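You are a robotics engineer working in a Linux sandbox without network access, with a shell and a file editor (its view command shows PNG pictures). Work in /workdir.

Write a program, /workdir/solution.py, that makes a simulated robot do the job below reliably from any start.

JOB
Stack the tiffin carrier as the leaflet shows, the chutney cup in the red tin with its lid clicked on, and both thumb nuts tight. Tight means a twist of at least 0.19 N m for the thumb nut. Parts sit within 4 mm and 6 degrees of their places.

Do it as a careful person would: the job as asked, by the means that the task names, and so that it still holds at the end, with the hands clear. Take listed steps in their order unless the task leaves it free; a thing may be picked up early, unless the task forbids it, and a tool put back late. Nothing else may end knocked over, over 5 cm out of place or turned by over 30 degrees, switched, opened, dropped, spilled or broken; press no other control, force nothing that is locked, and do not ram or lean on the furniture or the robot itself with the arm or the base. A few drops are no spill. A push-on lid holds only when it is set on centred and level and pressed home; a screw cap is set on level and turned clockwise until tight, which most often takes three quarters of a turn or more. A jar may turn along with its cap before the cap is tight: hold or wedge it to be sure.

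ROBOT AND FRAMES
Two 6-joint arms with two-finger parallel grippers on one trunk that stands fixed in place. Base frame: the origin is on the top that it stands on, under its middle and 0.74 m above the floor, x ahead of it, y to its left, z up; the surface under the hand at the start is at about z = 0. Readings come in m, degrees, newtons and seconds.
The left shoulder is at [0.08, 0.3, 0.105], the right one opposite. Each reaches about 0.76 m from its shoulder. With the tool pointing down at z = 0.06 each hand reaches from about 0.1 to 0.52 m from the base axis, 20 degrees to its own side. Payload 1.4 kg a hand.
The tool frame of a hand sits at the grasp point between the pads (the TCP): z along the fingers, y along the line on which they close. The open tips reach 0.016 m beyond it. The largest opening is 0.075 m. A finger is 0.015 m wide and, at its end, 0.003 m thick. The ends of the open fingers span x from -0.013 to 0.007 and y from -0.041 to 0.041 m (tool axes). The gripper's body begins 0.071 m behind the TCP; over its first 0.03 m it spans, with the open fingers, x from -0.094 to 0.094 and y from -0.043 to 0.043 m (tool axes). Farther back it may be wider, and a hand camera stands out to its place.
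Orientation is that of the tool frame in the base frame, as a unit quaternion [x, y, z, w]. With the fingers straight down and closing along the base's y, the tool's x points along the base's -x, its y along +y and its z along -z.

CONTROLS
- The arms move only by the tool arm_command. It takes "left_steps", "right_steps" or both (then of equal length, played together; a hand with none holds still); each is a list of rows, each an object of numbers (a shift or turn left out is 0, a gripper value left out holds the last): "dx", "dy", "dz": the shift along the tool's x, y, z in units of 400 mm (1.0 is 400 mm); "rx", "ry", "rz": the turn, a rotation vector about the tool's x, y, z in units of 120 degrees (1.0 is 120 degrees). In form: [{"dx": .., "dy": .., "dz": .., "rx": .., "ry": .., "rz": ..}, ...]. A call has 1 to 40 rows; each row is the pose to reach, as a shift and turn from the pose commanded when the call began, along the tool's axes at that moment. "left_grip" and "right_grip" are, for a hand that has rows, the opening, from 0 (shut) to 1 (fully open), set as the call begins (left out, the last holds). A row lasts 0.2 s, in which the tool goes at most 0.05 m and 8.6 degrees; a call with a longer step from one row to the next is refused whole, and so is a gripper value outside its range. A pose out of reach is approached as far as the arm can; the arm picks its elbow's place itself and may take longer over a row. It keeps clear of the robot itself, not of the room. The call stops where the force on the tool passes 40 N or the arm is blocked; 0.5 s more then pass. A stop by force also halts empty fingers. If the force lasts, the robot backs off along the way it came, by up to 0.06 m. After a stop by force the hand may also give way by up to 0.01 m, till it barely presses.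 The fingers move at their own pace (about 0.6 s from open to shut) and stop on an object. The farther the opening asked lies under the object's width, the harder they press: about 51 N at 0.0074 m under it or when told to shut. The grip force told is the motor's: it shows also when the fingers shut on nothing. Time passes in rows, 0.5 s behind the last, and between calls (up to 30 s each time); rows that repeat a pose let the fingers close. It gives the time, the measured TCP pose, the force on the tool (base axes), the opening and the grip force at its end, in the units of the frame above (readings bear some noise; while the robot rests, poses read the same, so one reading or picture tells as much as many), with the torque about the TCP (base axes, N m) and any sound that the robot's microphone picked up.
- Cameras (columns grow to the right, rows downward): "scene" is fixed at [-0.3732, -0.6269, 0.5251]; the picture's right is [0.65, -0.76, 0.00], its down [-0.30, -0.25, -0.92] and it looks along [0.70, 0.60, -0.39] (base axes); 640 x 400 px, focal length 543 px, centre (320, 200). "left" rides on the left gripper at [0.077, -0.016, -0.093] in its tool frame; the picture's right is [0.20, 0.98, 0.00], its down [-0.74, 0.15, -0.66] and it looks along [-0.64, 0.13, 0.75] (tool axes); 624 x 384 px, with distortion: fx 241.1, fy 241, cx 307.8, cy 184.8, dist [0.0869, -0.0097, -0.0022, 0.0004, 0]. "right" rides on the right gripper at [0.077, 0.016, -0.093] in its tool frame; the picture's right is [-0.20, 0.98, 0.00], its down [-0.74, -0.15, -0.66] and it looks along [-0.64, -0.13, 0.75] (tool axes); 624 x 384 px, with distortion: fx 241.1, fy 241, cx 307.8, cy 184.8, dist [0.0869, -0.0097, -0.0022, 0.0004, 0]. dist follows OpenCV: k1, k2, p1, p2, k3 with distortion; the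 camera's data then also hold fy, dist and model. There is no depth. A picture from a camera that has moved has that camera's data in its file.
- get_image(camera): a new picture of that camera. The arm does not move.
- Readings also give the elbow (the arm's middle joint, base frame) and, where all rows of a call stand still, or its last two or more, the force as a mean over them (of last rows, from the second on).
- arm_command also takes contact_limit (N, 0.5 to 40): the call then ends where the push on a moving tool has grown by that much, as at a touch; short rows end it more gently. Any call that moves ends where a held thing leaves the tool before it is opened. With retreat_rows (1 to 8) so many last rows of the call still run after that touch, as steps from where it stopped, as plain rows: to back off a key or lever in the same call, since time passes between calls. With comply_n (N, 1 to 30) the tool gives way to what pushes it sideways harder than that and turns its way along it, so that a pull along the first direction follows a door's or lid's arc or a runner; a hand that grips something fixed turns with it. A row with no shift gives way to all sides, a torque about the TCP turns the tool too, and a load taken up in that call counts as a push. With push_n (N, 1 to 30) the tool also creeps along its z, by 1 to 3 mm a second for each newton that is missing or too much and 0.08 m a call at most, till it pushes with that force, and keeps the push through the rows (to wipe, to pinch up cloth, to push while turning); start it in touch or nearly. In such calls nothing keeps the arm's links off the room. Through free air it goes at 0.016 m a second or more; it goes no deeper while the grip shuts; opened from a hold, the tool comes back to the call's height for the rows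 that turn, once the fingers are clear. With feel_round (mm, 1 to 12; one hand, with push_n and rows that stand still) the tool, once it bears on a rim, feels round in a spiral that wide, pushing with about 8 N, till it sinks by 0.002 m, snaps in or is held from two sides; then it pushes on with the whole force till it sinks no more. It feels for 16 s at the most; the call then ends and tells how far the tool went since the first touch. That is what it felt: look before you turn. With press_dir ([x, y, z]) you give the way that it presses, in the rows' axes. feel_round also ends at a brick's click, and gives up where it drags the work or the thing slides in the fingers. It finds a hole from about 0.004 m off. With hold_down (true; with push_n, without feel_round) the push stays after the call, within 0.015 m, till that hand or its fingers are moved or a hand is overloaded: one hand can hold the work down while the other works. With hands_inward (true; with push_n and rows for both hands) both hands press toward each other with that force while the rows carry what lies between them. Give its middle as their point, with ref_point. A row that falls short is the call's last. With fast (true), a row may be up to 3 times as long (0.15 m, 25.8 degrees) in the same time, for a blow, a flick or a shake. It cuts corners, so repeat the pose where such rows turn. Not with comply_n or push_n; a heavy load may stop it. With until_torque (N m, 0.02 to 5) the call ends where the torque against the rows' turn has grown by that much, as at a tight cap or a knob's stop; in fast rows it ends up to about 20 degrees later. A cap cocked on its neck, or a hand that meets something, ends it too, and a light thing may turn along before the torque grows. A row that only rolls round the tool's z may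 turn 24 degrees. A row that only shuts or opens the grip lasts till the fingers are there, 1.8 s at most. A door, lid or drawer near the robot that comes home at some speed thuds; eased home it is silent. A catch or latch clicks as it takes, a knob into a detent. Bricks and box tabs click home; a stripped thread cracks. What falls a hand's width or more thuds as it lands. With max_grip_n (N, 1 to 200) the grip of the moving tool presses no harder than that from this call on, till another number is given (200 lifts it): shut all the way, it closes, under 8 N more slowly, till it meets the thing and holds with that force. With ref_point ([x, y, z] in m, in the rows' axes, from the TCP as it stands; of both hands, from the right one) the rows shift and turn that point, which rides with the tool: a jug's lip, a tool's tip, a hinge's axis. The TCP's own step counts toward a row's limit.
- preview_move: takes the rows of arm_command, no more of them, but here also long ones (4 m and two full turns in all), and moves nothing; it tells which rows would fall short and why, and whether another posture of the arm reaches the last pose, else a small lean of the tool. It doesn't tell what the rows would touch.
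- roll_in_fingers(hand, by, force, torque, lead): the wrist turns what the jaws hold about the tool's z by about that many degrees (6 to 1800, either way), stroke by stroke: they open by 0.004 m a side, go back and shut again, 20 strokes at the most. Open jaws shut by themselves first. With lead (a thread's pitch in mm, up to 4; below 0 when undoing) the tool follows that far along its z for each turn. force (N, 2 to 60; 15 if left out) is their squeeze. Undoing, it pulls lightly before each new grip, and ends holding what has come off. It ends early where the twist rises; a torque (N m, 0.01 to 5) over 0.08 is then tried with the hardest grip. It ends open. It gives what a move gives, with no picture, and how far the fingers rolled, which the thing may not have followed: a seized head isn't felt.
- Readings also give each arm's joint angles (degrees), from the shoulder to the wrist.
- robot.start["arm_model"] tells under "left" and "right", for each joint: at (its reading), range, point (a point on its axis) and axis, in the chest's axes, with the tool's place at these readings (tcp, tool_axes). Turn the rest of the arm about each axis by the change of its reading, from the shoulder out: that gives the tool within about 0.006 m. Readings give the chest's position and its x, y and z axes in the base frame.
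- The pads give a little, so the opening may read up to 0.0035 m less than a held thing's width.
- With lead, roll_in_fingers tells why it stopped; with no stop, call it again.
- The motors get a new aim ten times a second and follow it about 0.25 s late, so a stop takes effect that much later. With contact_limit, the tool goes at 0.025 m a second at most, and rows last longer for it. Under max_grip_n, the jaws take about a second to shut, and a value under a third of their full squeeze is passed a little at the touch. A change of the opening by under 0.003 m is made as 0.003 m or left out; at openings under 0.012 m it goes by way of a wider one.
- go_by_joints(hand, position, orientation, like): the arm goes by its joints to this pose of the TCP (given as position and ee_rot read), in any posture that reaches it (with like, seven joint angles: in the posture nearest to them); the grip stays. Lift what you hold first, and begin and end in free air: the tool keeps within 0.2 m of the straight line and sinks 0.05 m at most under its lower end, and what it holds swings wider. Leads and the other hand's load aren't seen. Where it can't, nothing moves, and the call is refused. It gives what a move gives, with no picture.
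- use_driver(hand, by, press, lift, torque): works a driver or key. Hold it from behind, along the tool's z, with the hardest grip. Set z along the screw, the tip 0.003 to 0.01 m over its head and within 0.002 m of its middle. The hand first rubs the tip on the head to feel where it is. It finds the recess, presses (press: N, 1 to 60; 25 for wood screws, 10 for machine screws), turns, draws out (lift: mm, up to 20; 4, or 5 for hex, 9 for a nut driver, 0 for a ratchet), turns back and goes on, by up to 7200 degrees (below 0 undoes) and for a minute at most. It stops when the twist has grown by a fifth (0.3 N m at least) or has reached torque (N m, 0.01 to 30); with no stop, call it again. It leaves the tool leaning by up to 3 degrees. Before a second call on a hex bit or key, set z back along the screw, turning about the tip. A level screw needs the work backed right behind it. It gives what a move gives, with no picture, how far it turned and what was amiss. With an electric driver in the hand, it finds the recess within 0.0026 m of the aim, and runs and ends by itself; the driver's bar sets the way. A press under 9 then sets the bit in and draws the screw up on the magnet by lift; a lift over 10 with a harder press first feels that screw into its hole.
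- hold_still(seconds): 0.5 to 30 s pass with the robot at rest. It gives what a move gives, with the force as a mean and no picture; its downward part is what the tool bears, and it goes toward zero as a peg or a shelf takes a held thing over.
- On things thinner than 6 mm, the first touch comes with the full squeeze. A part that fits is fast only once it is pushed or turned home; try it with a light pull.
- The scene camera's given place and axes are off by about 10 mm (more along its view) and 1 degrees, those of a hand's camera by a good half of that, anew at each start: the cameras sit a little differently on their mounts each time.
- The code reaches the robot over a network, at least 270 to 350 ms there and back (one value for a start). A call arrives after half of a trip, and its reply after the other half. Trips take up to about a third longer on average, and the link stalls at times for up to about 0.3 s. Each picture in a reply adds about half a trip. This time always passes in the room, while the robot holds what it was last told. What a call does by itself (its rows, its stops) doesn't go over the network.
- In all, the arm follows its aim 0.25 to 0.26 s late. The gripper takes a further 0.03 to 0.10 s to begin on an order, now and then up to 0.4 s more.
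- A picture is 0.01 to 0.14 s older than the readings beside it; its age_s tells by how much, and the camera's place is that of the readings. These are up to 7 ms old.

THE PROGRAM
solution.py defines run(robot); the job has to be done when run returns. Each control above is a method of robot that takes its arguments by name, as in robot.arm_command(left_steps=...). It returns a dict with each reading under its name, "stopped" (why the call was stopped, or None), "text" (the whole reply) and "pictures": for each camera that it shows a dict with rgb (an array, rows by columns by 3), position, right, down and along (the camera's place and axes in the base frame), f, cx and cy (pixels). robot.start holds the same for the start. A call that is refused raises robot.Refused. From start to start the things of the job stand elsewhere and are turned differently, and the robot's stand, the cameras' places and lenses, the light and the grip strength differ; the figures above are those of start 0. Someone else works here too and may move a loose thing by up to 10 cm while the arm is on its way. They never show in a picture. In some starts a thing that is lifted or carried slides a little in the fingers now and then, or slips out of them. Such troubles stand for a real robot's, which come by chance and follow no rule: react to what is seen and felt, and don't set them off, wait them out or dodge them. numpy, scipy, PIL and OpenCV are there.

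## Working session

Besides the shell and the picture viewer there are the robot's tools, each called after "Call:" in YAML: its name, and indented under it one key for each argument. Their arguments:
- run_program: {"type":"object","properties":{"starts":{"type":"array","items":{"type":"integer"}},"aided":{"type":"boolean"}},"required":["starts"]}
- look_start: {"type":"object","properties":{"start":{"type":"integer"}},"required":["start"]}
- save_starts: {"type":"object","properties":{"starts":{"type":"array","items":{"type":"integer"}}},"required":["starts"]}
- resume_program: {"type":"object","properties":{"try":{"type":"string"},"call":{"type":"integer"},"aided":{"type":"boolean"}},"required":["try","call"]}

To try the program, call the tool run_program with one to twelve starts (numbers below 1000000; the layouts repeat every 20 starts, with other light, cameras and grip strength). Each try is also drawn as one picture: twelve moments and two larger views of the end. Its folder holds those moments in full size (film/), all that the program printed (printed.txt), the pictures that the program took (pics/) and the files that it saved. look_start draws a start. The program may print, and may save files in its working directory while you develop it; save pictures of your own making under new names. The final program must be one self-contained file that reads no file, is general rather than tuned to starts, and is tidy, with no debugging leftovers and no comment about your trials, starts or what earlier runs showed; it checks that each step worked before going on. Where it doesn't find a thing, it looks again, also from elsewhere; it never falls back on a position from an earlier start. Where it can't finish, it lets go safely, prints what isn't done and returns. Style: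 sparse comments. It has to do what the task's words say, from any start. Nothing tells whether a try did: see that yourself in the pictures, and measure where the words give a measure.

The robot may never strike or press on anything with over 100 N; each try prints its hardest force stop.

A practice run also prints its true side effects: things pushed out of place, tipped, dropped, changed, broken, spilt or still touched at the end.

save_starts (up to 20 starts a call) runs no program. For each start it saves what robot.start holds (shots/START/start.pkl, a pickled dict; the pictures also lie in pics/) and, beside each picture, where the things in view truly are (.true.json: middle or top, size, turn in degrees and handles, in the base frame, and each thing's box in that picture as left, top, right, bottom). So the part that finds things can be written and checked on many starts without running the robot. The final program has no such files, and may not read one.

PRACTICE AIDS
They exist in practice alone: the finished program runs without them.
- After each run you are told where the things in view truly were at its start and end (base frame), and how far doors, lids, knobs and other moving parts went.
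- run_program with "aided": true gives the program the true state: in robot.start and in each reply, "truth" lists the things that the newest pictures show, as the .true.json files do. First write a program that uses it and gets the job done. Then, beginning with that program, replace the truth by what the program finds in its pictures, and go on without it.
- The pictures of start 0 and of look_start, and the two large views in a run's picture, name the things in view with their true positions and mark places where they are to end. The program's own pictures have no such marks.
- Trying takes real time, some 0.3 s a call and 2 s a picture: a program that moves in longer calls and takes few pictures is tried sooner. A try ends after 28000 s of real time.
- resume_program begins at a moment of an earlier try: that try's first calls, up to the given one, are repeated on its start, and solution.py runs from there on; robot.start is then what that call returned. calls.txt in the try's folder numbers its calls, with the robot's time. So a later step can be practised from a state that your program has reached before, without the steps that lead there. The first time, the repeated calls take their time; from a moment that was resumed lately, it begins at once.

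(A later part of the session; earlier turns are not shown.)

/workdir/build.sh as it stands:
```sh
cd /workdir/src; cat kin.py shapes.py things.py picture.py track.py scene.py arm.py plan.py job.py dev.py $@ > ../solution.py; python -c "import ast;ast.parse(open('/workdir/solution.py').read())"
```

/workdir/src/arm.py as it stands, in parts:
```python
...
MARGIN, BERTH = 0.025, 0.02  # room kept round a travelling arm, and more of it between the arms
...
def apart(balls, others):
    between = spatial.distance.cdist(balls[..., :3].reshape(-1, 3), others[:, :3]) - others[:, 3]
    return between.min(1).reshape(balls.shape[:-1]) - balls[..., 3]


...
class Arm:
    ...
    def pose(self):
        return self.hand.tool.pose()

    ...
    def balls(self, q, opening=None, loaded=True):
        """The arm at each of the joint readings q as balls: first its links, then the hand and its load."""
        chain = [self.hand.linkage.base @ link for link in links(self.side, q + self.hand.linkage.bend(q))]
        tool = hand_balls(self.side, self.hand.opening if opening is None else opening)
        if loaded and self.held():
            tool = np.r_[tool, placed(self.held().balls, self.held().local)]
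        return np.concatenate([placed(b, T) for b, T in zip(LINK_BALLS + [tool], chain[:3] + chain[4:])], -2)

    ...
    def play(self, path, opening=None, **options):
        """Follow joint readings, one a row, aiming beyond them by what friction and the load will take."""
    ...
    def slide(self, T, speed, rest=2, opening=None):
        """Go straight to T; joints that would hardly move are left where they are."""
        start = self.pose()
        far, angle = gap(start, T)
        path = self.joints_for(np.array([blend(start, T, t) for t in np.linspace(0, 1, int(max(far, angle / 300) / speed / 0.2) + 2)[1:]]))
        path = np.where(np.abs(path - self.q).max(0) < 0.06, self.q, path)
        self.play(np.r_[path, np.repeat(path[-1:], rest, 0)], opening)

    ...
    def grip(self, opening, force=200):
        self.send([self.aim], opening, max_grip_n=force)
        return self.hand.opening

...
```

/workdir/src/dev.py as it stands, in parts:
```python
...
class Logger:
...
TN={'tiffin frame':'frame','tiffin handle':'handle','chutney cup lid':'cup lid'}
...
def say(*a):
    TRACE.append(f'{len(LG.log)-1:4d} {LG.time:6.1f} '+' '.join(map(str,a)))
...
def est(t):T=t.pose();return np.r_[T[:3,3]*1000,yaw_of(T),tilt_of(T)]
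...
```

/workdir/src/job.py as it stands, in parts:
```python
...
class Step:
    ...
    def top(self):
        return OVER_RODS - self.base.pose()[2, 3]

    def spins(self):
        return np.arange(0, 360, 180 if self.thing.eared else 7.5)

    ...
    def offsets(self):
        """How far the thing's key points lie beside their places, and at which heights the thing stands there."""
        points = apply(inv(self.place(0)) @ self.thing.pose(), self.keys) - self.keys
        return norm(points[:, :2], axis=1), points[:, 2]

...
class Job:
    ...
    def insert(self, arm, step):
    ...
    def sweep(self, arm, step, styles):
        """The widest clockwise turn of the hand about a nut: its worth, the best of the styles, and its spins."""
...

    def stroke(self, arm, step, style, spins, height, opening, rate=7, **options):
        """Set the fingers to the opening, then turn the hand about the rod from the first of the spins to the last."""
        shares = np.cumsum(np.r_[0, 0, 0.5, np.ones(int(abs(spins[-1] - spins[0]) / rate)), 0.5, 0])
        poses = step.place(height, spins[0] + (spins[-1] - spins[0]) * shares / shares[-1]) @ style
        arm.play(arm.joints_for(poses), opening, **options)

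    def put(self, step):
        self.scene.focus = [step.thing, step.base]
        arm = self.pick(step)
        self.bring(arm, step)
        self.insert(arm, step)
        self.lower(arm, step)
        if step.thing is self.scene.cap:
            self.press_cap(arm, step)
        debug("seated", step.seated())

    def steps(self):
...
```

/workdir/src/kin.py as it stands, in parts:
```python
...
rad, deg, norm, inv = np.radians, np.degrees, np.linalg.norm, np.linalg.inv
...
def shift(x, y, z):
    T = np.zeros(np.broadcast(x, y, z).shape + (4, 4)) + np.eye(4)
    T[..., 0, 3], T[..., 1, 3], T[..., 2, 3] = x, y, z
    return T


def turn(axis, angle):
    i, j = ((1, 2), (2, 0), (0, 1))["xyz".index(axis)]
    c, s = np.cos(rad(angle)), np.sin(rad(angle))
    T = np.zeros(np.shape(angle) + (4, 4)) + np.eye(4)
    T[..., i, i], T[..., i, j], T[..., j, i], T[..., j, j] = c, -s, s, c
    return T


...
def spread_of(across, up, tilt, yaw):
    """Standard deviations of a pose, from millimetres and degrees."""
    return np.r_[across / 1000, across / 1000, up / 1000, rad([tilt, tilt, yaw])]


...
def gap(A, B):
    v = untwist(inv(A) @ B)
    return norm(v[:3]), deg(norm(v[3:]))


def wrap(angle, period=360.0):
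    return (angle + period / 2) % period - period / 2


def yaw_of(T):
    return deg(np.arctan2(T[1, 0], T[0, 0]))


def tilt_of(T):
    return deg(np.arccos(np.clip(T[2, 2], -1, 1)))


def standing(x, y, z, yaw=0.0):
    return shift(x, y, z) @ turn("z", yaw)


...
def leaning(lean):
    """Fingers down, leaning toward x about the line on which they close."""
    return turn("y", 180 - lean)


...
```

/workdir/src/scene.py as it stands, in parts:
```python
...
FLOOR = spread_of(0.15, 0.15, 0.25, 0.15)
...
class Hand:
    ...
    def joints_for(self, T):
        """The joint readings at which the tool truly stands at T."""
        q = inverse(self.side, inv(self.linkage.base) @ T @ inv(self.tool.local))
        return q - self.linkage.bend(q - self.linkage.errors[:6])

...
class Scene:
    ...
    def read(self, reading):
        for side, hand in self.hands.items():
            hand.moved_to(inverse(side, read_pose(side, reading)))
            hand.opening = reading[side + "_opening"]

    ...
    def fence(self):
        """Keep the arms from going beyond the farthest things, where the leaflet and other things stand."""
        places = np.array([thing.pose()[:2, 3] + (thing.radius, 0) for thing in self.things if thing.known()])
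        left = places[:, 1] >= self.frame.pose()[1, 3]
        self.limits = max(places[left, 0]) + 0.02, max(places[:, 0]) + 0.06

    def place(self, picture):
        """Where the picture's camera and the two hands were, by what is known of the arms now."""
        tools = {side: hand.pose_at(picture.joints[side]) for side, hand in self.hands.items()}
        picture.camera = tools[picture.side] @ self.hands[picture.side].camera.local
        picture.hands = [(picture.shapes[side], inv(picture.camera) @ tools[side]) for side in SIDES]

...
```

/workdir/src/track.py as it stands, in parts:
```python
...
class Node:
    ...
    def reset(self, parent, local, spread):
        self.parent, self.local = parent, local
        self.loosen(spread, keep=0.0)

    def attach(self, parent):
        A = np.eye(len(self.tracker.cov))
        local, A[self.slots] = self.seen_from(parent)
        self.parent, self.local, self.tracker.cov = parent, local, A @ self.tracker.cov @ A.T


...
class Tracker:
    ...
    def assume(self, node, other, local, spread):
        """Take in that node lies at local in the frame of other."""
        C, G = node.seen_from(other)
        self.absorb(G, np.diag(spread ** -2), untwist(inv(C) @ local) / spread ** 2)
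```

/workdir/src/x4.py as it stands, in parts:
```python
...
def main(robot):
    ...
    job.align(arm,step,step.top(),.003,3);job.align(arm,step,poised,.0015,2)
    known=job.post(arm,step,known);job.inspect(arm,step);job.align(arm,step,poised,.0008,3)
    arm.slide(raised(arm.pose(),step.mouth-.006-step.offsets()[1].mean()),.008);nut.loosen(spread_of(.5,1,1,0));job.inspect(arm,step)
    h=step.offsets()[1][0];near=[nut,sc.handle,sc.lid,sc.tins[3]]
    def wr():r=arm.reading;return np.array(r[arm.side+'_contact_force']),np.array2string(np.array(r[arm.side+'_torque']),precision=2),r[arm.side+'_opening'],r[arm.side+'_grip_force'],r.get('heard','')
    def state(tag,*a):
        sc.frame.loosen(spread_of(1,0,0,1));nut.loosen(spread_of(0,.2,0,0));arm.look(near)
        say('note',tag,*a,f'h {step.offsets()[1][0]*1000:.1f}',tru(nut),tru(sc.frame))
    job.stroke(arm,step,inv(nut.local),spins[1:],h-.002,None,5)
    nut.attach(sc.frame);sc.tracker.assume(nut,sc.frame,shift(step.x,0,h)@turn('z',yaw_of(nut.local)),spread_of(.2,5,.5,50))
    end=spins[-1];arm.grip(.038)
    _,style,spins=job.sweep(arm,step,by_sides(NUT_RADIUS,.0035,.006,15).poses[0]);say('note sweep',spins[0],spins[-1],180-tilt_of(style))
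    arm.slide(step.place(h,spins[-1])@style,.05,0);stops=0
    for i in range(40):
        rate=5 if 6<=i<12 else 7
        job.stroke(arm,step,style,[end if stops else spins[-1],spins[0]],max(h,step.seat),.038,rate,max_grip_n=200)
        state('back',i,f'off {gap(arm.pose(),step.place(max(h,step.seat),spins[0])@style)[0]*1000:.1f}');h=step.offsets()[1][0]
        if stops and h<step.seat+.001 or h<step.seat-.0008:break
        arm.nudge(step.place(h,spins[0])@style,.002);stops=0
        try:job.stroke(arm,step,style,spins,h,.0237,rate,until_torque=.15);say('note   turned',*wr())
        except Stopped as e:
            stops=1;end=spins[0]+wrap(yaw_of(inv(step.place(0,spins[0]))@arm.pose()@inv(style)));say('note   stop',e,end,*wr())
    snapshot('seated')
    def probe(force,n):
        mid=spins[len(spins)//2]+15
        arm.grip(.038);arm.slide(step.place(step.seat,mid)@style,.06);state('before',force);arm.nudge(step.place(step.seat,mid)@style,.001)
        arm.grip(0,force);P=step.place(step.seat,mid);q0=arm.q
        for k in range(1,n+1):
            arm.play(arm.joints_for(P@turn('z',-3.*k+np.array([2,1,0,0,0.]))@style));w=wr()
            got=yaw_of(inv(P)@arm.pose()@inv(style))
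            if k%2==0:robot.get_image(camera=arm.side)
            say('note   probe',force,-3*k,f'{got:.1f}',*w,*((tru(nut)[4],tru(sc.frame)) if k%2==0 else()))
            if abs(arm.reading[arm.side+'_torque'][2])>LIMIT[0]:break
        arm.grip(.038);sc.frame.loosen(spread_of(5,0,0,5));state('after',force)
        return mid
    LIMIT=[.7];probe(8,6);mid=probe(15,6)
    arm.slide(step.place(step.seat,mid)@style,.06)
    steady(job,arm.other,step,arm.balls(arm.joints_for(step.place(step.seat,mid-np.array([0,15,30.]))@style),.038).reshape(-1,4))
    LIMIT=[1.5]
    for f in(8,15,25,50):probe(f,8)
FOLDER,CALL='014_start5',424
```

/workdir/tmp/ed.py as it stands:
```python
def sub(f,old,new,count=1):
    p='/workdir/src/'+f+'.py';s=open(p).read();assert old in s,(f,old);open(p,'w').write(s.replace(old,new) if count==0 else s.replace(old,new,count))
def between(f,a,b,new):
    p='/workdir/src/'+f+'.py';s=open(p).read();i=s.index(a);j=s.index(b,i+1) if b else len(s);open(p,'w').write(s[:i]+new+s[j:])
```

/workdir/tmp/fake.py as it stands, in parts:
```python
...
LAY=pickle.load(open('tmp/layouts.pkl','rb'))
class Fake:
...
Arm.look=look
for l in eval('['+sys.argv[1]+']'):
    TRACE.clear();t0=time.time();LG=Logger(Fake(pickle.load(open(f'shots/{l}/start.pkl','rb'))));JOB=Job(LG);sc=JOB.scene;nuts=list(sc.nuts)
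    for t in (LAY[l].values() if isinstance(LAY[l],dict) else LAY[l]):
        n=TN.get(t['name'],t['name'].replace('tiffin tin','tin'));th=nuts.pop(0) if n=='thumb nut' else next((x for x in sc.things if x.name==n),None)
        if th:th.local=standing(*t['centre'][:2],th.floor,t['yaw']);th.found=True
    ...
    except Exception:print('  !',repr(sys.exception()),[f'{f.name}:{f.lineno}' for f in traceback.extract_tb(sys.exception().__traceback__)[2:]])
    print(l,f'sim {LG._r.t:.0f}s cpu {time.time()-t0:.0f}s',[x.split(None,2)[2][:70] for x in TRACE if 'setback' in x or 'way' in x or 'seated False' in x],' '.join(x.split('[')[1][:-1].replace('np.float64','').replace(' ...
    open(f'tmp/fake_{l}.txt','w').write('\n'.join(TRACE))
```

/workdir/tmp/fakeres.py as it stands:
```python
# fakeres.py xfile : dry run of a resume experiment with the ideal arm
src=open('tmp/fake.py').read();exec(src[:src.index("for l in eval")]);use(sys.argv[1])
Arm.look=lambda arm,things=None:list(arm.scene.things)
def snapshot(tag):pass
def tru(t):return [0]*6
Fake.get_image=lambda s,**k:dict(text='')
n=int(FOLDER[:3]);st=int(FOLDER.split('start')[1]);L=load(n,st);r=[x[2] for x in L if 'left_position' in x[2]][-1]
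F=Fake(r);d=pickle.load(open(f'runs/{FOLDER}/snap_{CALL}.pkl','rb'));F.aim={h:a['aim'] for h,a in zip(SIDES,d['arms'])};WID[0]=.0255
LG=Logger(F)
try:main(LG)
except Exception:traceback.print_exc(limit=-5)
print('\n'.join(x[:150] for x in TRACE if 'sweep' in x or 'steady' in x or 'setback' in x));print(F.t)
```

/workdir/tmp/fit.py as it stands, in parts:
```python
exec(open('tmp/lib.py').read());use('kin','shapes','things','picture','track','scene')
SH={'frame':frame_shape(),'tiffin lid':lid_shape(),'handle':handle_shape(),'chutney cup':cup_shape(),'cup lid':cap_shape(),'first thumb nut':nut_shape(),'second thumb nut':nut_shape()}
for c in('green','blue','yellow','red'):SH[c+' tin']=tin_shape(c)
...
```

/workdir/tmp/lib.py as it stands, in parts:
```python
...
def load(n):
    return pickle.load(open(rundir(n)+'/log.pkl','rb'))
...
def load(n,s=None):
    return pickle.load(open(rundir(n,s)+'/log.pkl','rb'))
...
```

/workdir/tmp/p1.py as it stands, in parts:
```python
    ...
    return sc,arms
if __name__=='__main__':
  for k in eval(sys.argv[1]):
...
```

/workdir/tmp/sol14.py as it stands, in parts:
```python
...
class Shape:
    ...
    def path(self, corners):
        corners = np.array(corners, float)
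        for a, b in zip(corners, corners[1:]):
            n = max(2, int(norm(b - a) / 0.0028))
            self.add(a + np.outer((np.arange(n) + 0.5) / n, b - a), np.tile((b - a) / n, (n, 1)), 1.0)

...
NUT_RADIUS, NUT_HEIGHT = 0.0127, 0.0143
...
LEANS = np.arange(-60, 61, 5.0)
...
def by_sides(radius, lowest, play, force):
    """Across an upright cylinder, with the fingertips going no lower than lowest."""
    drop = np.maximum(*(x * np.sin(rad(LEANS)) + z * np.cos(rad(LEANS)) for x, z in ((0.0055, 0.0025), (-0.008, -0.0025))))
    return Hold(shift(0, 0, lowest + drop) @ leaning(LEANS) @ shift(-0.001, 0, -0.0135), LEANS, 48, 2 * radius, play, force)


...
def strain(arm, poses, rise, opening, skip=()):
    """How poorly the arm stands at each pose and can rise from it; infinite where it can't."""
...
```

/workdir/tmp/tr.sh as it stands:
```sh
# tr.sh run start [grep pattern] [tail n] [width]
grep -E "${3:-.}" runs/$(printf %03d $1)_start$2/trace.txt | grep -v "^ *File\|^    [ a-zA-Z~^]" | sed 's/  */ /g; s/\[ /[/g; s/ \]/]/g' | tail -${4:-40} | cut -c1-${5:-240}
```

```bash
cd /workdir; sh tmp/tr.sh 17 5 'note|lifted|short|TEXT|SNAP|jump|unseen' 70 170 | sed 's/first thumb nut//; s/sd \[[^]]*\]//'
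```

```text
 11 1034.5 lifted left  off [1. -0.4 0.8 0.4 -0.6 0.] lean 35 open 25.7 [212.3 137. 81.6 0. 1.3] [212, 137, 79, 94, -89, 0]
 11 1034.5 note sweep -25.0 -135.0
 33 1087.7 note sweep -350.0 -470.0 45.0
 36 1094.6 note back 0 off 0.9 h 208.4 [229, -11, 208, 222, 130, 0] [294, -22, 0, 213, -9, 0]
 37 1100.9 note turned [-5. 0.7 0.1] [0.04 -0.11 0.04] 0.0257 13.6 
 39 1106.2 note back 1 off 0.9 h 208.3 [227, -13, 207, 222, 16, 0] [293, -23, 0, 213, -9, 0]
 40 1112.3 note turned [-5.7 1. -1.9] [0.05 -0.16 0.1] 0.0261 18.8 
 42 1117.5 note back 2 off 1.0 h 208.1 [224, -12, 207, 222, -104, 0] [290, -23, 0, 213, -9, 0]
 43 1126.6 note turned [-6.1 1.5 -0.1] [-0.05 -0.16 0.05] 0.0254 13.9 
 45 1131.9 note back 3 off 1.4 h 207.8 [221, -9, 207, 221, 135, 0] [285, -21, 0, 213, -11, 0]
 47 1139.5 note turned [-4.8 0.7 -0.7] [0.07 -0.08 0.09] 0.0254 12.7 
 49 1144.8 note back 4 off 1.2 h 207.5 [219, -9, 206, 221, 23, 0] [284, -22, 0, 213, -11, 0]
 50 1152.9 note turned [-4.6 1.6 0.1] [0.03 -0.01 0.07] 0.0254 11.4 
 52 1158.2 note back 5 off 1.2 h 207.3 [216, -6, 206, 221, -83, 0] [280, -21, 0, 213, -13, 0]
 55 1167.2 note turned [-4.9 1.2 -0.6] [0.07 -0.09 0.06] 0.0254 13.1 
 57 1173.9 note back 6 off 2.5 h 207.0 [216, -6, 206, 220, 163, 0] [280, -21, 0, 213, -13, 0]
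 60 1185.9 note turned [-4.6 2.3 -0.3] [0.03 -0.12 0.09] 0.0254 11.6 
 62 1192.6 note back 7 off 1.1 h 206.7 [216, -6, 206, 220, 55, 0] [280, -21, 0, 213, -13, 0]
 63 1200.0 note turned [-4.1 1.6 -0.1] [0.02 -0.12 0.05] 0.0257 14.7 
 65 1206.7 note back 8 off 1.1 h 206.4 [216, -5, 205, 220, -61, 0] [280, -21, 0, 213, -14, 0]
 66 1217.5 note turned [-4.4 1.9 -1.5] [-0.03 -0.11 0.07] 0.0261 19.8 
 68 1224.1 note back 9 off 1.3 h 206.1 [215, -5, 205, 219, 178, 0] [279, -21, 0, 213, -14, 0]
 69 1231.7 note turned [-5.5 1.7 -0.7] [0.1 -0.07 0.07] 0.0254 14.9 
 71 1238.4 note back 10 off 0.9 h 205.8 [214, -4, 205, 219, 56, 0] [278, -20, 0, 213, -15, 0]
 72 1249.1 note turned [-3.8 1.5 -0.6] [0.06 -0.14 0.04] 0.0254 11.7 
 74 1255.8 note back 11 off 1.6 h 205.4 [214, -3, 204, 219, -54, 0] [278, -20, 0, 213, -15, 0]
 75 1265.4 note turned [-4.4 2.2 0.5] [0.02 -0.16 0.07] 0.0254 11.5 
 77 1270.7 note back 12 off 1.5 h 205.1 [214, -2, 204, 218, -162, 0] [278, -20, 0, 213, -16, 0]
 78 1279.2 note turned [-4.5 3.2 0.2] [0.02 -0.12 0.07] 0.0254 11.3 
 80 1284.5 note back 13 off 1.0 h 204.8 [214, -1, 204, 218, 89, 0] [277, -19, 0, 213, -16, 0]
 81 1293.9 note turned [-3.7 2.1 -0.5] [-0.01 -0.13 0.07] 0.0254 11.6 
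 83 1299.1 note back 14 off 1.6 h 204.6 [213, 0, 203, 218, -19, 0] [276, -19, 0, 213, -17, 0]
 84 1308.1 note turned [-3.2 3. -0.3] [0.09 -0.11 0.06] 0.0254 11.4 
 86 1313.4 note back 15 off 1.0 h 204.3 [213, 1, 203, 218, -127, 0] [275, -19, 0, 213, -18, 0]
```

```bash
cd /workdir && export OMP_NUM_THREADS=1; cat > tmp/n1.py <<'E'
src=open('tmp/fake.py').read();exec(src[:src.index("for l in eval")])
def built(l):
    global JOB,LG
    LG=Logger(Fake(pickle.load(open(f'shots/{l}/start.pkl','rb'))));JOB=Job(LG);sc=JOB.scene;nuts=list(sc.nuts)
    for t in (LAY[l].values() if isinstance(LAY[l],dict) else LAY[l]):
        n=TN.get(t['name'],t['name'].replace('tiffin tin','tin'));th=nuts.pop(0) if n=='thumb nut' else next((x for x in sc.things if x.name==n),None)
        if th:th.local=standing(*t['centre'][:2],th.floor,t['yaw']);th.found=True
    sc.fence();S=JOB.steps()
    for s in S:s.thing.reset(s.base,shift(s.x,0,s.seat),FLOOR)
    return JOB,sc,S
if __name__=='__main__':
  for l in eval('['+sys.argv[1]+']'):
    job,sc,S=built(l);out=[];t0=time.time()
    lean,tilt=(a.ravel() for a in np.meshgrid(np.arange(-80,81,10.),np.arange(-90,91,10.)))
    styles=shift(0,0,.034)@turn('x',tilt)@leaning(lean)@shift(.002,0,-.008)
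    poses=(sc.handle.pose()@turn('z',np.array([0,180.])[:,None])@styles).reshape(-1,4,4)
    H={}
    for a in job.arms:
        cost=strain(a,poses,0.0,.032,[sc.handle])+strain(a,poses@shift(0,0,-.04),0.,.032,[sc.handle]);ok=np.flatnonzero(cost<3)
        H[a]=ok,a.balls(a.hand.joints_for(poses[ok]),.032) if len(ok) else []
    for step in S[8:]:
        o=[]
        for arm in job.arms:
            st=by_sides(NUT_RADIUS,.0035,.006,15).poses[0];spins=-np.arange(0,360,5.)
            P=step.place(step.seat,spins[:,None])@st;able=strain(arm,P,.007,.038,[step.thing])<3
            def best(able):
                A=np.tile(able,(2,1));runs=np.zeros(A.shape,int)
                for i in range(1,len(A)):runs[i]=(runs[i-1]+1)*A[i]
                w=np.minimum(runs,26)-np.abs(deg(st[:,0,2]))/8;e,b=np.unravel_index(w.argmax(),w.shape);return w.max(),max(runs[e,b]*5-5,0),LEANS[b]
            free=best(able);top=(-9,0,0),0
            if able.any():
                B=arm.balls(arm.hand.joints_for(P[able]),.038)
                for k,hb in list(zip(*H[arm.other]))[::2]:
                    A=able.copy();A[able]=apart(B,hb).min(1)>BERTH+.005;top=max(top,(best(A),k))
            o.append(f'{arm.side[0]} {free[1]:3d}@{free[2]:.0f} held {top[0][1]:3d}@{top[0][2]:.0f} ({len(H[arm.other][0])})')
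        out.append(' '.join(o))
    print(l,np.round(est(sc.frame)[[0,1,3]]),' | '.join(out),f'{time.time()-t0:.0f}s')
E
python tmp/n1.py "*range(10)" > tmp/o1.txt & python tmp/n1.py "*range(10,20)" > tmp/o2.txt; wait; cat tmp/o1.txt tmp/o2.txt
```

```text
0 [378.  21. 180.] l  95@40 held  25@40 (99) r  75@40 held  25@50 (100) | l 125@45 held 115@50 (99) r 125@50 held 110@50 (100) 1s
1 [428. -70. 178.] l  40@50 held   0@0 (97) r  90@40 held   0@0 (92) | l 125@60 held 110@60 (97) r 125@50 held 125@50 (92) 1s
2 [ 407.   20. -110.] l 115@45 held  90@35 (97) r  50@50 held   0@0 (121) | l 105@45 held   0@0 (97) r 125@50 held 125@50 (121) 1s
3 [356. -91. -85.] l 125@55 held 125@55 (109) r 115@40 held   0@0 (95) | l  50@50 held   0@0 (109) r 125@50 held 110@30 (95) 1s
4 [266. -70.  79.] l  90@40 held   0@0 (81) r 105@30 held 105@30 (76) | l 125@50 held 125@50 (81) r 120@40 held   0@0 (76) 1s
5 [286. -25. -11.] l 105@30 held  95@35 (106) r 110@35 held  75@35 (85) | l 105@40 held  25@55 (106) r 115@40 held  40@25 (85) 1s
6 [312.  12. 101.] l 110@40 held   0@0 (94) r 125@45 held 120@45 (87) | l 120@40 held 120@40 (94) r 105@40 held   0@0 (87) 1s
7 [ 325. -129.  149.] l  30@50 held   0@0 (95) r 120@40 held  50@25 (82) | l 125@55 held 125@55 (95) r 120@45 held  85@50 (82) 1s
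8 [393. -80. -11.] l 125@55 held 115@50 (99) r 125@45 held 110@50 (91) | l  40@50 held   0@0 (99) r 105@40 held  25@35 (91) 1s
9 [288.  25.  -5.] l 110@30 held  95@30 (106) r 110@35 held  80@35 (90) | l 115@40 held  30@55 (106) r 110@40 held  40@55 (90) 1s
10 [399. -34.  92.] l  70@50 held   0@0 (114) r 125@55 held 115@45 (97) | l 125@55 held 120@45 (114) r  95@40 held   0@0 (97) 1s
11 [279. -95. -83.] l 125@50 held 125@50 (90) r 120@40 held   0@0 (76) | l  55@40 held   0@0 (90) r 110@35 held 110@35 (76) 1s
12 [322. -92. -31.] l 125@55 held 125@55 (104) r 120@40 held  80@50 (86) | l  40@50 held   0@0 (104) r 120@40 held  55@25 (86) 1s
13 [354.  16. 111.] l 100@40 held   0@0 (123) r 120@45 held 105@45 (98) | l 125@45 held 125@45 (123) r 100@40 held   0@0 (98) 1s
14 [423. -84. 159.] l   0@0 held   0@0 (111) r 100@40 held  35@40 (89) | l 125@60 held 125@60 (111) r 125@50 held  90@35 (89) 1s
15 [362. -77. -81.] l 125@50 held 125@50 (115) r 110@40 held   0@0 (96) | l  50@50 held   0@0 (115) r 120@40 held 105@30 (96) 1s
16 [ 405. -179. -147.] l  65@60 held  45@60 (99) r 110@40 held   0@0 (90) | l  70@60 held   0@0 (99) r 120@45 held 120@45 (90) 1s
17 [ 244. -191.  176.] l  70@50 held  30@60 (24) r 115@40 held  10@20 (75) | l  70@55 held   0@0 (24) r  60@35 held  60@35 (75) 1s
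18 [ 274. -127.    3.] l 100@40 held  55@50 (72) r  95@30 held  95@30 (93) | l  85@50 held  45@60 (72) r 120@40 held   0@0 (93) 1s
19 [ 288. -115.  175.] l  75@50 held  35@60 (91) r 120@40 held  10@20 (94) | l 115@45 held  90@45 (91) r 110@40 held 100@45 (94) 1s
```

```bash
cd /workdir && export OMP_NUM_THREADS=1; python - <<'E'
import sys;sys.path.insert(0,'tmp')
from ed import *
between('job','    def stroke(self','    def put(self','''    def stroke(self, arm, step, style, spin, opening, pull=(0, 0, 0), rate=6, **options):
        """Set the fingers to the opening, then turn the hand about the rod to the spin."""
        height = max(step.offsets()[1][0], step.seat)
        now = spin + wrap(yaw_of(inv(step.place(0, spin)) @ arm.pose() @ inv(style)))
        shares = np.cumsum(np.r_[0, 0, 0.5, np.ones(int(abs(spin - now) / rate)), 0.5, 0])
        shares /= shares[-1]
        poses = shift(*np.outer(pull, np.minimum(3 * shares, 1))) @ step.place(height, now + (spin - now) * shares) @ style
        arm.play(arm.joints_for(poses), opening, **options)

''')
s=open('src/x4.py').read();i=s.index("    job.stroke(arm,step,inv(nut.local)");j=s.index("    snapshot('seated')")
s=s[:i]+'''    job.stroke(arm,step,inv(nut.local),spins[-1],None,(0,0,-.002),5)
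    nut.attach(sc.frame);sc.tracker.assume(nut,sc.frame,shift(step.x,0,h)@turn('z',yaw_of(nut.local)),spread_of(.2,5,.5,50))
    arm.grip(.038);home=sc.frame.pose()[:3,3]
    _,style,spins=job.sweep(arm,step,by_sides(NUT_RADIUS,.0035,.006,15).poses[0]);say('note sweep',spins[0],spins[-1],180-tilt_of(style))
    arm.slide(step.place(h,spins[-1])@style,.05,0);stops=0
    for i in range(45):
        spins=job.sweep(arm,step,style[None])[2]
        if h<step.seat+.0009:spins=spins[len(spins)//2-3:][:7]
        job.stroke(arm,step,style,spins[0],.038,rate=7,max_grip_n=200)
        state('back',i,spins[0]-spins[-1],f'off {gap(arm.pose(),step.place(max(h,step.seat),spins[0])@style)[0]*1000:.1f}');h=step.offsets()[1][0]
        rel=tru(nut)[4]-tru(sc.frame)[4]
        if i and abs(wrap(rel-last))<8 and h<step.seat+.0012:break
        last=rel;pull=np.clip(.15*(home-sc.frame.pose()[:3,3]),-.0015,.0015)*(1,1,0)
        try:
            if i in(3,5,7):arm.grip(0,{3:2,5:4,7:7}[i]);job.stroke(arm,step,style,spins[-1],None,pull,7)
            else:job.stroke(arm,step,style,spins[-1],.0237,pull,7,**(dict(until_torque=.1) if h<step.seat+.0015 else{}))
            say('note   turned',*wr())
        except Stopped as e:say('note   stop',e,*wr())
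    spins=job.sweep(arm,step,style[None])[2]
'''+s[j:]
s=s.replace("        mid=spins[len(spins)//2]+15\n","        spins=job.sweep(arm,step,style[None])[2];mid=spins[len(spins)//2]+15\n")
s=s.replace("probe(8,6);mid=probe(15,6)","probe(6,4);mid=probe(15,4)").replace("for f in(8,15,25,50):probe(f,8)","for f in(6,15,25,50):probe(f,6)")
s=s.replace("arm.play(arm.joints_for(P@turn('z',-3.*k+np.array([2,1,0,0,0.]))@style))","arm.play(arm.joints_for(P@turn('z',-4.*k+np.array([2,0,0,0.]))@style))").replace("force,-3*k","force,-4*k")
open('src/x4.py','w').write(s)
E
sh build.sh x4.py; python tmp/fakeres.py x4
```

```text
   8   31.4 note sweep -30.0 -135.0
  19   72.6 note sweep -350.0 -470.0 45.0
  47  117.2 note steady 95 0.0 0.03609575363448422 0.0 80.0
  53  132.6 note steady open 0.0255
196.39999999999986
```

Call:
resume_program:
  try: "014_start5"
  call: 424
  aided: true

```text
start 5: the program ran to its end; ended at 1503 s after 218 calls; force stops 0; side effects: tiffin handle is still touched; picture: runs/018_start5/film.png
truly, at the start (base frame, m): tiffin frame middle [0.286, -0.025, 0.106], turned -11.0 degrees; green tiffin tin middle [0.395, -0.395, 0.028], turned -84.0 degrees; blue tiffin tin middle [0.226, 0.269, 0.029], turned 157.0 degrees; yellow tiffin tin middle [0.246, -0.221, 0.028], turned -91.0 degrees; red tiffin tin middle [0.392, 0.27, 0.028], turned -84.0 degrees; chutney cup middle [0.445, 0.116, 0.016], turned -10.0 degrees; tiffin lid middle [0.39, -0.217, 0.017], turned -92.0 degrees; tiffin handle middle [0.251, -0.399, 0.025], turned -80.0 degrees; chutney cup lid middle [0.343, 0.142, 0.009], turned -73.0 degrees; thumb nut middle [0.27, 0.135, 0.011], turned -90.0 degrees; thumb nut middle [0.213, 0.135, 0.011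], turned -90.0 degrees; large tiffin tray middle [0.32, -0.307, 0.006], turned -88.0 degrees; small tiffin tray middle [0.32, 0.225, 0.006], turned -90.0 degrees; tiffin leaflet middle [0.586, 0.263, 0.133], turned -89.0 degrees
truly, at the end (base frame, m): tiffin frame middle [0.273, -0.018, 0.106], turned -18.0 degrees; green tiffin tin middle [0.273, -0.018, 0.029], turned -19.0 degrees; blue tiffin tin middle [0.274, -0.017, 0.071], turned 162.0 degrees; yellow tiffin tin middle [0.275, -0.018, 0.113], turned -18.0 degrees; red tiffin tin middle [0.272, -0.018, 0.156], turned 161.0 degrees; tiffin lid middle [0.273, -0.017, 0.187], turned -18.0 degrees; tiffin handle middle [0.271, -0.017, 0.22], turned -17.0 degrees; thumb nut middle [0.27, 0.135, 0.011], turned -90.0 degrees; thumb nut middle [0.21, 0.002, 0.209], turned 65.0 degrees; small tiffin tray middle [0.32, 0.225, 0.006], turned -90.0 degrees; large tiffin tray middle [0.32, -0.307, 0.006], turned -88.0 degrees; tiffin leaflet middle [0.586, 0.263, 0.133], turned -89.0 degrees
```

```bash
cd /workdir; sh tmp/tr.sh 18 5 'note|TEXT|SNAP|jump|unseen' 170 150 | sed 's/first thumb nut//; s/note //; s/the left arm was stopped: //; s/, 0, 213//' | cut -d' ' -f3- | awk '/^turned/{printf " || %s\n",$0;next} /^back/{printf "\n%s",$0;next} {print}' | grep -v '^$' | cut -c1-200
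```

```text
1037.5 sweep -25.0 -135.0
1097.8 sweep -350.0 -470.0 45.0
1104.8 back 0 120.0 off 1.9 h 208.7 [229, -11, 208, 222, 135, 0] [294, -22, -9, 0]
1110.9 turned [-4.5 1.5 0.3] [0.02 -0.09 0.09] 0.0254 12.8 
1116.2 back 1 120.0 off 1.2 h 208.5 [228, -13, 207, 222, 24, 0] [293, -23, -9, 0]
1122.4 turned [-3.5 1.9 -0.5] [0.02 -0.07 0.06] 0.0254 11.4 
1127.5 back 2 115.0 off 0.7 h 208.3 [226, -13, 207, 222, -84, 0] [292, -23, -9, 0]
1133.4 turned [-5.6 1. -0.2] [0.02 -0.12 0.11] 0.0254 10.5 
1138.5 back 3 115.0 off 1.5 h 208.1 [225, -12, 207, 221, 168, 0] [290, -22, -9, 0]
1146.3 turned [-4. 1.6 0.] [0.06 -0.02 0.08] 0.0257 2.4 
1151.6 back 4 120.0 off 1.1 h 207.8 [225, -12, 207, 221, 63, 0] [290, -23, -9, 0]
1157.7 turned [-4.2 1.6 -0.2] [0.05 -0.08 0.07] 0.0254 11.8 
1162.5 back 5 105.0 off 1.7 h 207.5 [224, -11, 206, 221, -49, 0] [290, -22, -10, 0]
1170.1 turned [-3.6 1. -0.7] [0.05 -0.03 0.12] 0.0257 2.9 
1174.8 back 6 105.0 off 0.9 h 207.2 [224, -11, 206, 220, -153, 0] [289, -22, -10, 0]
1180.3 turned [-5.2 1.3 -0.1] [0.01 -0.02 0.1] 0.0254 13.0 
1185.1 back 7 105.0 off 1.8 h 206.9 [224, -11, 206, 220, 98, 0] [289, -22, -10, 0]
1193.2 turned [-4.2 1.5 0.1] [0.09 -0.04 0.08] 0.0254 4.3 
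1197.9 back 8 100.0 off 2.4 h 206.8 [224, -10, 205, 220, -10, 0] [289, -22, -10, 0]
1203.4 turned [-4.4 1. -0.1] [0.07 -0.03 0.09] 0.0257 14.5 
1208.1 back 9 100.0 off 2.4 h 206.6 [222, -10, 205, 220, -112, 0] [287, -21, -10, 0]
1213.7 turned [-5.7 2.1 0.1] [0.01 -0.06 0.1] 0.0261 20.0 
1218.4 back 10 100.0 off 1.3 h 206.2 [221, -10, 205, 219, 149, 0] [286, -21, -10, 0]
1223.9 turned [-3.9 2.6 0.1] [0.06 -0.02 0.11] 0.0254 11.4 
1228.6 back 11 100.0 off 1.9 h 205.9 [221, -9, 205, 219, 59, 0] [285, -21, -10, 0]
1234.2 turned [-5.4 0.5 0.] [0.1 -0.02 0.07] 0.0254 12.7 
1238.8 back 12 100.0 off 1.6 h 205.7 [219, -9, 204, 219, -46, 0] [284, -21, -10, 0]
1244.4 turned [-4. 1.5 0.2] [0.11 -0.02 0.07] 0.0261 14.8 
1249.1 back 13 100.0 off 1.1 h 205.3 [219, -7, 204, 219, -146, 0] [283, -20, -11, 0]
1254.6 turned [-4.8 1.1 -0.6] [0.06 -0.07 0.08] 0.0261 20.1 
1259.3 back 14 100.0 off 1.5 h 205.2 [218, -7, 204, 218, 115, 0] [283, -20, -11, 0]
1264.9 turned [-3.2 1.8 0.2] [0.09 -0.03 0.06] 0.0254 12.3 
1269.6 back 15 100.0 off 1.8 h 204.9 [218, -6, 203, 218, 22, 0] [283, -19, -11, 0]
1275.2 turned [-4.3 0.3 -0.8] [0.1 0.02 0.03] 0.0254 12.6 
1279.8 back 16 100.0 off 1.6 h 204.7 [218, -6, 203, 218, -82, 0] [282, -19, -11, 0]
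1285.4 turned [-3.6 1.4 -1.3] [-0.03 -0.06 0.08] 0.0257 15.0 
1290.1 back 17 100.0 off 2.1 h 204.4 [215, -7, 203, 217, 176, 0] [280, -19, -10, 0]
1295.7 turned [-5.2 1.3 -1.5] [0.06 -0.11 0.05] 0.0261 19.5 
1300.2 back 18 95.0 off 1.7 h 204.2 [213, -6, 203, 217, 77, 0] [278, -18, -10, 0]
1305.5 turned [-5.1 1.2 0.4] [0.03 -0.1 0.09] 0.0254 13.3 
1310.0 back 19 95.0 off 2.2 h 203.9 [213, -5, 202, 217, -12, 0] [278, -17, -10, 0]
1318.6 turned [-4.4 1.5 -0.9] [-0.03 -0.15 0.09] 0.0261 15.6 
1323.1 back 20 95.0 off 2.0 h 203.7 [210, -4, 202, 217, -109, 0] [275, -17, -12, 0]
1329.8 stop stopped in row 12 (left hand): the torque grew by the amount asked; the commanded pose is now the meas
1333.3 back 21 95.0 off 2.0 h 203.5 [210, -2, 202, 217, -155, 0] [275, -16, -12, 0]
1341.3 stop stopped in row 16 (left hand): the torque grew by the amount asked; the commanded pose is now the meas
1345.3 back 22 95.0 off 2.0 h 203.4 [211, 0, 202, 216, 145, 0] [274, -19, -17, 0]
1349.5 stop stopped in row 6 (left hand): the torque grew by the amount asked; the commanded pose is now the measu
1351.8 back 23 90.0 off 2.1 h 203.3 [211, 0, 202, 216, 142, 0] [274, -19, -17, 0]
1351.8 SNAP seated 539
1357.0 before 6 h 202.9 [211, 0, 202, 216, 142, 0] [274, -19, -17, 0]
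1364.4 probe 6 -4 -4.2 [-2.9 1.6 -0.1] [-0.06 -0.07 0.09] 0.0261 5.9 
1366.0 probe 6 -8 -8.0 [-2.5 0.9 -1.1] [-0.05 -0.01 0.11] 0.0257 4.1 142 [274, -19, -17, 0]
1368.3 probe 6 -12 -11.5 [-2.5 2.4 -1.2] [-0.05 -0.01 0.1] 0.0254 4.1 
1370.0 probe 6 -16 -15.6 [-1.8 2.1 -1.1] [-0.04 0.06 0.16] 0.0257 4.6 142 [274, -19, -17, 0]
1371.8 after 6 h 202.5 [211, 0, 202, 216, 142, 0] [274, -19, -17, 0]
1376.2 before 15 h 202.5 [211, 0, 202, 216, 142, 0] [274, -19, -17, 0]
1383.6 probe 15 -4 -3.2 [0.4 -2.9 2.3] [0.04 0.07 0.07] 0.0261 13.0 
1385.2 probe 15 -8 -7.3 [-2.2 1.6 0.4] [-0.05 0.01 0.02] 0.0257 11.3 141 [274, -19, -17, 0]
1387.5 probe 15 -12 -11.8 [-0.6 3. 0.1] [-0.01 -0.05 0.02] 0.0254 9.1 
1389.1 probe 15 -16 -15.0 [-2.6 2.2 -0.2] [-0.03 0. 0.16] 0.025 14.2 141 [274, -19, -17, 0]
1391.0 after 15 h 202.2 [210, 0, 202, 216, 141, 0] [274, -19, -17, 0]
1394.2 steady 90 0.0 0.03536946951690679 0.0 80.0
1413.9 steady open 0.0137
1416.5 before 6 h 202.3 [210, 0, 202, 216, 141, 0] [274, -19, -17, 0]
1423.8 probe 6 -4 -3.7 [-2.2 0.5 -3.9] [-0.05 0.01 0.09] 0.0261 5.8 
1425.5 probe 6 -8 -7.7 [-2. 1.6 -2.2] [-0.06 -0.04 0.08] 0.0257 4.5 141 [274, -19, -17, 0]
1428.2 probe 6 -12 -11.7 [-2.4 1.8 -3.1] [-0.06 0.04 0.1] 0.0254 5.7 
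1429.9 probe 6 -16 -15.4 [-3.3 1.1 -3.1] [-0.04 0. 0.16] 0.0254 5.4 139 [274, -19, -17, 0]
1432.1 probe 6 -20 -19.0 [-2.9 2.3 -2.4] [-0.01 0.05 0.16] 0.0254 5.0 
1433.8 probe 6 -24 -23.4 [-2.5 2.4 -2.5] [0.03 0.03 0.16] 0.0254 5.3 132 [274, -19, -17, 0]
1435.6 after 6 h 202.2 [210, 0, 202, 216, 132, 0] [274, -19, -17, 0]
1440.3 before 15 h 202.3 [210, 0, 202, 216, 132, 0] [274, -19, -17, 0]
1447.6 probe 15 -4 -3.1 [-1.2 1.3 -0.1] [-0.08 0.03 0.13] 0.0261 12.9 
1449.3 probe 15 -8 -7.0 [-2.9 1.2 0.4] [-0.11 0.03 0.15] 0.0261 12.7 125 [273, -19, -17, 0]
1451.5 probe 15 -12 -11.2 [-2.6 1.7 -0.6] [-0.08 0.06 0.12] 0.0261 12.7 
1453.2 probe 15 -16 -14.9 [-2.8 2.3 -0.1] [-0.05 -0.02 0.13] 0.0261 12.8 118 [273, -19, -17, 0]
1455.4 probe 15 -20 -18.9 [-2.2 1.7 0.5] [-0.02 -0.01 0.15] 0.0261 13.1 
1457.1 probe 15 -24 -23.2 [-2.7 2. -0.2] [-0.04 0.04 0.17] 0.0261 12.8 110 [273, -19, -17, 0]
1458.9 after 15 h 202.2 [210, 1, 202, 216, 110, 0] [273, -19, -17, 0]
1463.5 before 25 h 202.3 [210, 1, 202, 216, 110, 0] [273, -19, -17, 0]
1469.4 probe 25 -4 -3.3 [-1.6 1. -0.7] [-0.01 -0.09 0.11] 0.025 23.2 
1471.1 probe 25 -8 -7.4 [-1.6 1.4 -0.1] [0.05 -0.11 0.11] 0.025 22.7 107 [273, -19, -17, 0]
1473.3 probe 25 -12 -11.1 [-2.7 2.1 -0.3] [-0.01 -0.02 0.15] 0.025 22.6 
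1475.0 probe 25 -16 -14.9 [-2.7 1.4 0.5] [0. -0.05 0.17] 0.025 22.2 100 [273, -18, -18, 0]
1477.2 probe 25 -20 -19.2 [-2.5 1. -0.3] [0.04 -0.02 0.13] 0.025 23.2 
1478.9 probe 25 -24 -22.9 [-1.8 2.1 0.3] [0.02 0. 0.15] 0.025 22.0 93 [273, -18, -18, 0]
1480.7 after 25 h 202.2 [210, 2, 202, 216, 93, 0] [273, -18, -18, 0]
1485.7 before 50 h 202.3 [210, 2, 202, 216, 93, 0] [273, -18, -18, 0]
1490.9 probe 50 -4 -2.4 [1.2 -1.4 3.] [0.02 0.19 0.18] 0.0246 51.8 
1492.6 probe 50 -8 -6.2 [-0.8 2. 0.1] [-0.16 0.19 0.13] 0.0246 52.2 82 [273, -18, -18, 0]
1494.8 probe 50 -12 -10.4 [-1.8 0.7 -0.4] [0.02 0.2 0.18] 0.0246 52.0 
1496.5 probe 50 -16 -14.4 [-1.7 1.1 -0.3] [-0.01 0.13 0.18] 0.0246 52.0 73 [273, -18, -18, 0]
1498.7 probe 50 -20 -18.1 [-1.1 1.6 -0.4] [-0.01 0.13 0.19] 0.0246 52.1 
1500.4 probe 50 -24 -22.3 [-2.6 2.3 -0.4] [-0.09 0.1 0.16] 0.0246 52.0 65 [273, -18, -18, 0]
1502.4 after 50 h 202.2 [210, 2, 202, 216, 65, 0] [273, -18, -18, 0]
```

```bash
cd /workdir && export OMP_NUM_THREADS=1
cat > tmp/n2.py <<'E'
__name__='x';exec(open('tmp/n1.py').read())
for l in eval('['+sys.argv[1]+']'):
    job,sc,S=built(l);out=[];t0=time.time();st=by_sides(NUT_RADIUS,.0035,.006,15).poses[0][13:];LN=LEANS[13:];spins=-np.arange(0,360,10.)
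    for steps in (S[8:],S[:7:-1]):
        A=[];B=[]
        for arm,step in zip(job.arms,steps):
            P=step.place(step.seat,spins[:,None])@st;able=strain(arm,P,.007,.038,[step.thing])<3;A.append(able);B.append(arm.balls(arm.hand.joints_for(P[able]),.038) if able.any() else [])
        if not(A[0].any() and A[1].any()):out.append('none');continue
        ok=np.zeros(A[0].shape+A[1].shape,bool)
        for (i,a),b in zip(np.argwhere(A[0]),B[0]):ok[i,a][A[1]]=apart(B[1],b).min(1)>BERTH+.005
        def grow(diag):
            cur=ok;n=0;last=None
            while cur.any() and n<14:
                last=cur;n+=1
                cur=cur&np.roll(cur,(-1,-1),(0,2)) if diag else cur&np.roll(cur,-1,0)&np.roll(cur,-1,2)&np.roll(cur,(-1,-1),(0,2))
            if last is None:return '-'
            w=np.argwhere(last);i,a,j,b=w[(w[:,1]+w[:,3]).argmin()];return f'{n*10-10}@{LN[a]:.0f},{LN[b]:.0f}'
        out.append(f'all {grow(0)} sync {grow(1)}')
    print(l,np.round(est(sc.frame)[[0,1,3]]),' | '.join(out),f'{time.time()-t0:.1f}s')
E
python tmp/n2.py "*range(10)" > tmp/o1.txt & python tmp/n2.py "*range(10,20)" > tmp/o2.txt; wait; cat tmp/o1.txt tmp/o2.txt
```

```text
0 [378.  21. 180.] all 50@45,45 sync 60@45,60 | all 50@40,55 sync 50@40,50 0.4s
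1 [428. -70. 178.] all 20@60,30 sync 20@50,40 | all 40@45,45 sync 50@60,45 0.2s
2 [ 407.   20. -110.] all 90@35,45 sync 110@45,40 | all - sync - 0.3s
3 [356. -91. -85.] all 100@40,35 sync 120@55,40 | all - sync - 0.3s
4 [266. -70.  79.] all - sync - | all 100@35,30 sync 100@35,30 0.4s
5 [286. -25. -11.] all 70@60,35 sync 70@60,30 | all 60@50,60 sync 60@50,60 0.4s
6 [312.  12. 101.] all 0@40,60 sync 0@40,60 | all 100@30,35 sync 110@30,35 0.4s
7 [ 325. -129.  149.] all 10@50,45 sync 10@50,40 | all 70@50,35 sync 80@50,30 0.2s
8 [393. -80. -11.] all 60@50,50 sync 60@40,50 | all 20@60,30 sync 20@50,40 0.2s
9 [288.  25.  -5.] all 70@55,40 sync 70@55,35 | all 50@30,60 sync 50@30,60 0.3s
10 [399. -34.  92.] all - sync - | all 100@60,45 sync 120@45,45 0.3s
11 [279. -95. -83.] all 100@35,35 sync 110@35,35 | all - sync - 0.4s
12 [322. -92. -31.] all 80@55,40 sync 90@55,40 | all 20@50,45 sync 20@50,40 0.3s
13 [354.  16. 111.] all 0@40,60 sync 0@40,60 | all 100@35,45 sync 120@40,45 0.4s
14 [423. -84. 159.] all 0@55,35 sync 0@55,35 | all 60@50,45 sync 70@60,45 0.2s
15 [362. -77. -81.] all 100@45,40 sync 120@50,40 | all - sync - 0.4s
16 [ 405. -179. -147.] all 60@60,35 sync 60@60,30 | all 10@55,35 sync 10@55,35 0.1s
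17 [ 244. -191.  176.] all 50@50,50 sync 50@50,50 | all 40@60,25 sync 40@60,25 0.1s
18 [ 274. -127.    3.] all 40@45,30 sync 40@45,30 | all 70@50,55 sync 70@50,50 0.3s
19 [ 288. -115.  175.] all 60@50,50 sync 60@50,45 | all 50@45,30 sync 60@50,30 0.3s
```

```bash
cd /workdir && export OMP_NUM_THREADS=1; sh tmp/tr.sh 14 1 'grasp|lifted|short|TEXT|setback' 6 200; sh tmp/tr.sh 14 3 'grasp|lifted|short|TEXT|setback' 5 200; python - <<'E'
exec(open('tmp/lib.py').read())
for s in (1,3):
    L=load(14,s)
    for i,(n,k,r,_) in enumerate(L):
        if r.get('stopped'):
            for j in range(i-2,i+1):
                n,k,r,_=L[j];h='left' if 'left_steps' in k else 'right'
                if n=='arm_command':print(s,j,r['time_s'],len(k[h+'_steps']),r[h+'_position'],r[h+'_opening'],r[h+'_grip_force'],(r['stopped'] or '')[:60],r.get('heard'))
E
for s in 5 7 3; do sh tmp/tr.sh 14 $s 'jump' 30 100 | awk '{print $1,$2,$4,$5,$6,$7,$8,$9,$10,$11,$12}' | grep -v frame | head -12; echo; done; grep -l "left the tool" runs/0*/trace.txt
```

```text
 43 146.0 grasp right green tin off [1.4 -1. 0.6 0. 0.1 -0.3] lean 35 open 24.1 [432.9 -466.3 2.7 -89.2 0.2] [433, -465, 4, 52, -89, 0]
 46 149.6 lifted right green tin off [1.5 1.5 1.2 2.4 0.3 -1.1] lean 35 open 2.9 [427.4 -465. 54.8 -88.8 1.2] [427, -462, 53, 106, -88, 1]
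 84 243.2 grasp left blue tin off [-0.5 -0.9 -0.9 0.1 0.2 -0.1] lean 50 open 24.4 [298.7 219.8 5.6 84.7 0.3] [298, 220, 4, 52, -95, 0]
 86 247.6 short left 0.009958841185731482 2.3362969836779564 time_s: 247.6
 87 248.7 setback the left arm was stopped: stopped in row 7 (left hand): the held thing left the tool; the commanded pose is now the measured one
 237 603.3 grasp right chutney cup off [-0.4 -0.8 -0.2 0.1 -0.2 0.1] lean 30 open 60.0 [456. 66.1 3. 0. 0.6] [455, 67, 4, 28, -93, 0]
 240 608.0 lifted right chutney cup off [0.6 0.6 -1.3 0.5 -2. -0.1] lean 30 open 42.5 [457.9 65.7 84.3 0.2 1.9] [455, 67, 86, 112, -93, 2]
 276 679.3 grasp right cup lid off [-3.7 1.5 -5.3 -0.8 0. 0.6] lean 30 open 66.5 [376.8 71.2 3.6 0. 0.2] [375, 71, 4, 14, -93, 0]
 278 684.4 short right 0.006220082189560251 0.8639375597328751 time_s: 684.4
 279 685.5 setback the right arm was stopped: stopped in row 7 (right hand): the held thing left the tool; the commanded pose is now the measured one
1 84 243.2 7 [0.2659, 0.261, 0.0475] 0.0244 0.1  None
1 85 244.6 1 [0.2659, 0.261, 0.0473] 0.0036 49.7  None
1 86 247.6 7 [0.2645, 0.2628, 0.1032] 0.0 35.2 stopped in row 7 (left hand): the held thing left the tool;  None
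3 276 679.3 8 [0.3691, 0.0837, 0.0373] 0.0665 0.1  None
3 277 681.6 1 [0.3684, 0.0835, 0.0362] 0.0494 14.6  None
3 278 684.4 9 [0.3686, 0.0797, 0.1123] 0.0298 0.0 stopped in row 7 (right hand): the held thing left the tool; None
46 164.7 right green tin [1.8 1.4 -2.4 2.1 -2.7 4.7]
239 607.6 right chutney cup [-0.1 0. -1.3 0.6 -2.5 -0.]
353 867.7 right tiffin lid [0. 0.8 -0.5 3.3 -0. -0.9]

48 165.0 right green tin [0.4 0.5 -2.7 -3.3 0.4 0.9]
49 165.0 left green tin [0.2 4.1 0.3 6.1 -1.7 0.3]
60 191.6 left green tin [-4.5 -3.4 1.3 0.2 -0.4 -0.3]
90 263.4 right blue tin [4.4 2.2 -5.4 0.4 0.3 -1.6]
142 386.3 left yellow tin [3.4 -0.2 -1.8 -0.2 0.8 0.7]
256 631.4 left chutney cup [-1.5 1.5 2.4 -0.4 -1.2 -0.]
259 637.4 left chutney cup [0.5 -0.1 -1.7 0. -4.2 0.]
261 643.8 right chutney cup [1.7 -0.6 0.7 -0.3 4.3 0.]
262 643.8 left chutney cup [-0.6 0.5 -0.3 -0. -4.1 0.]
264 649.7 right chutney cup [2.3 -0.8 -0.3 0.2 3.5 0.]
265 649.7 left chutney cup [-1. 0.7 0.5 0.1 -3.9 0.]
267 655.7 right chutney cup [2.4 -1.6 -1.2 -0.1 3.8 0.]

92 266.9 right blue tin [1.7 3.1 -6.2 -0.1 -0.1 0.6]
125 328.5 right blue tin [-5.2 -3.6 -4.6 -1.2 1.8 -0.1]
140 381.3 right yellow tin [-0.8 0.4 -0.3 1.3 1.4 -1.8]

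runs/014_start1/trace.txt
runs/014_start3/trace.txt
runs/015_start5/trace.txt
```

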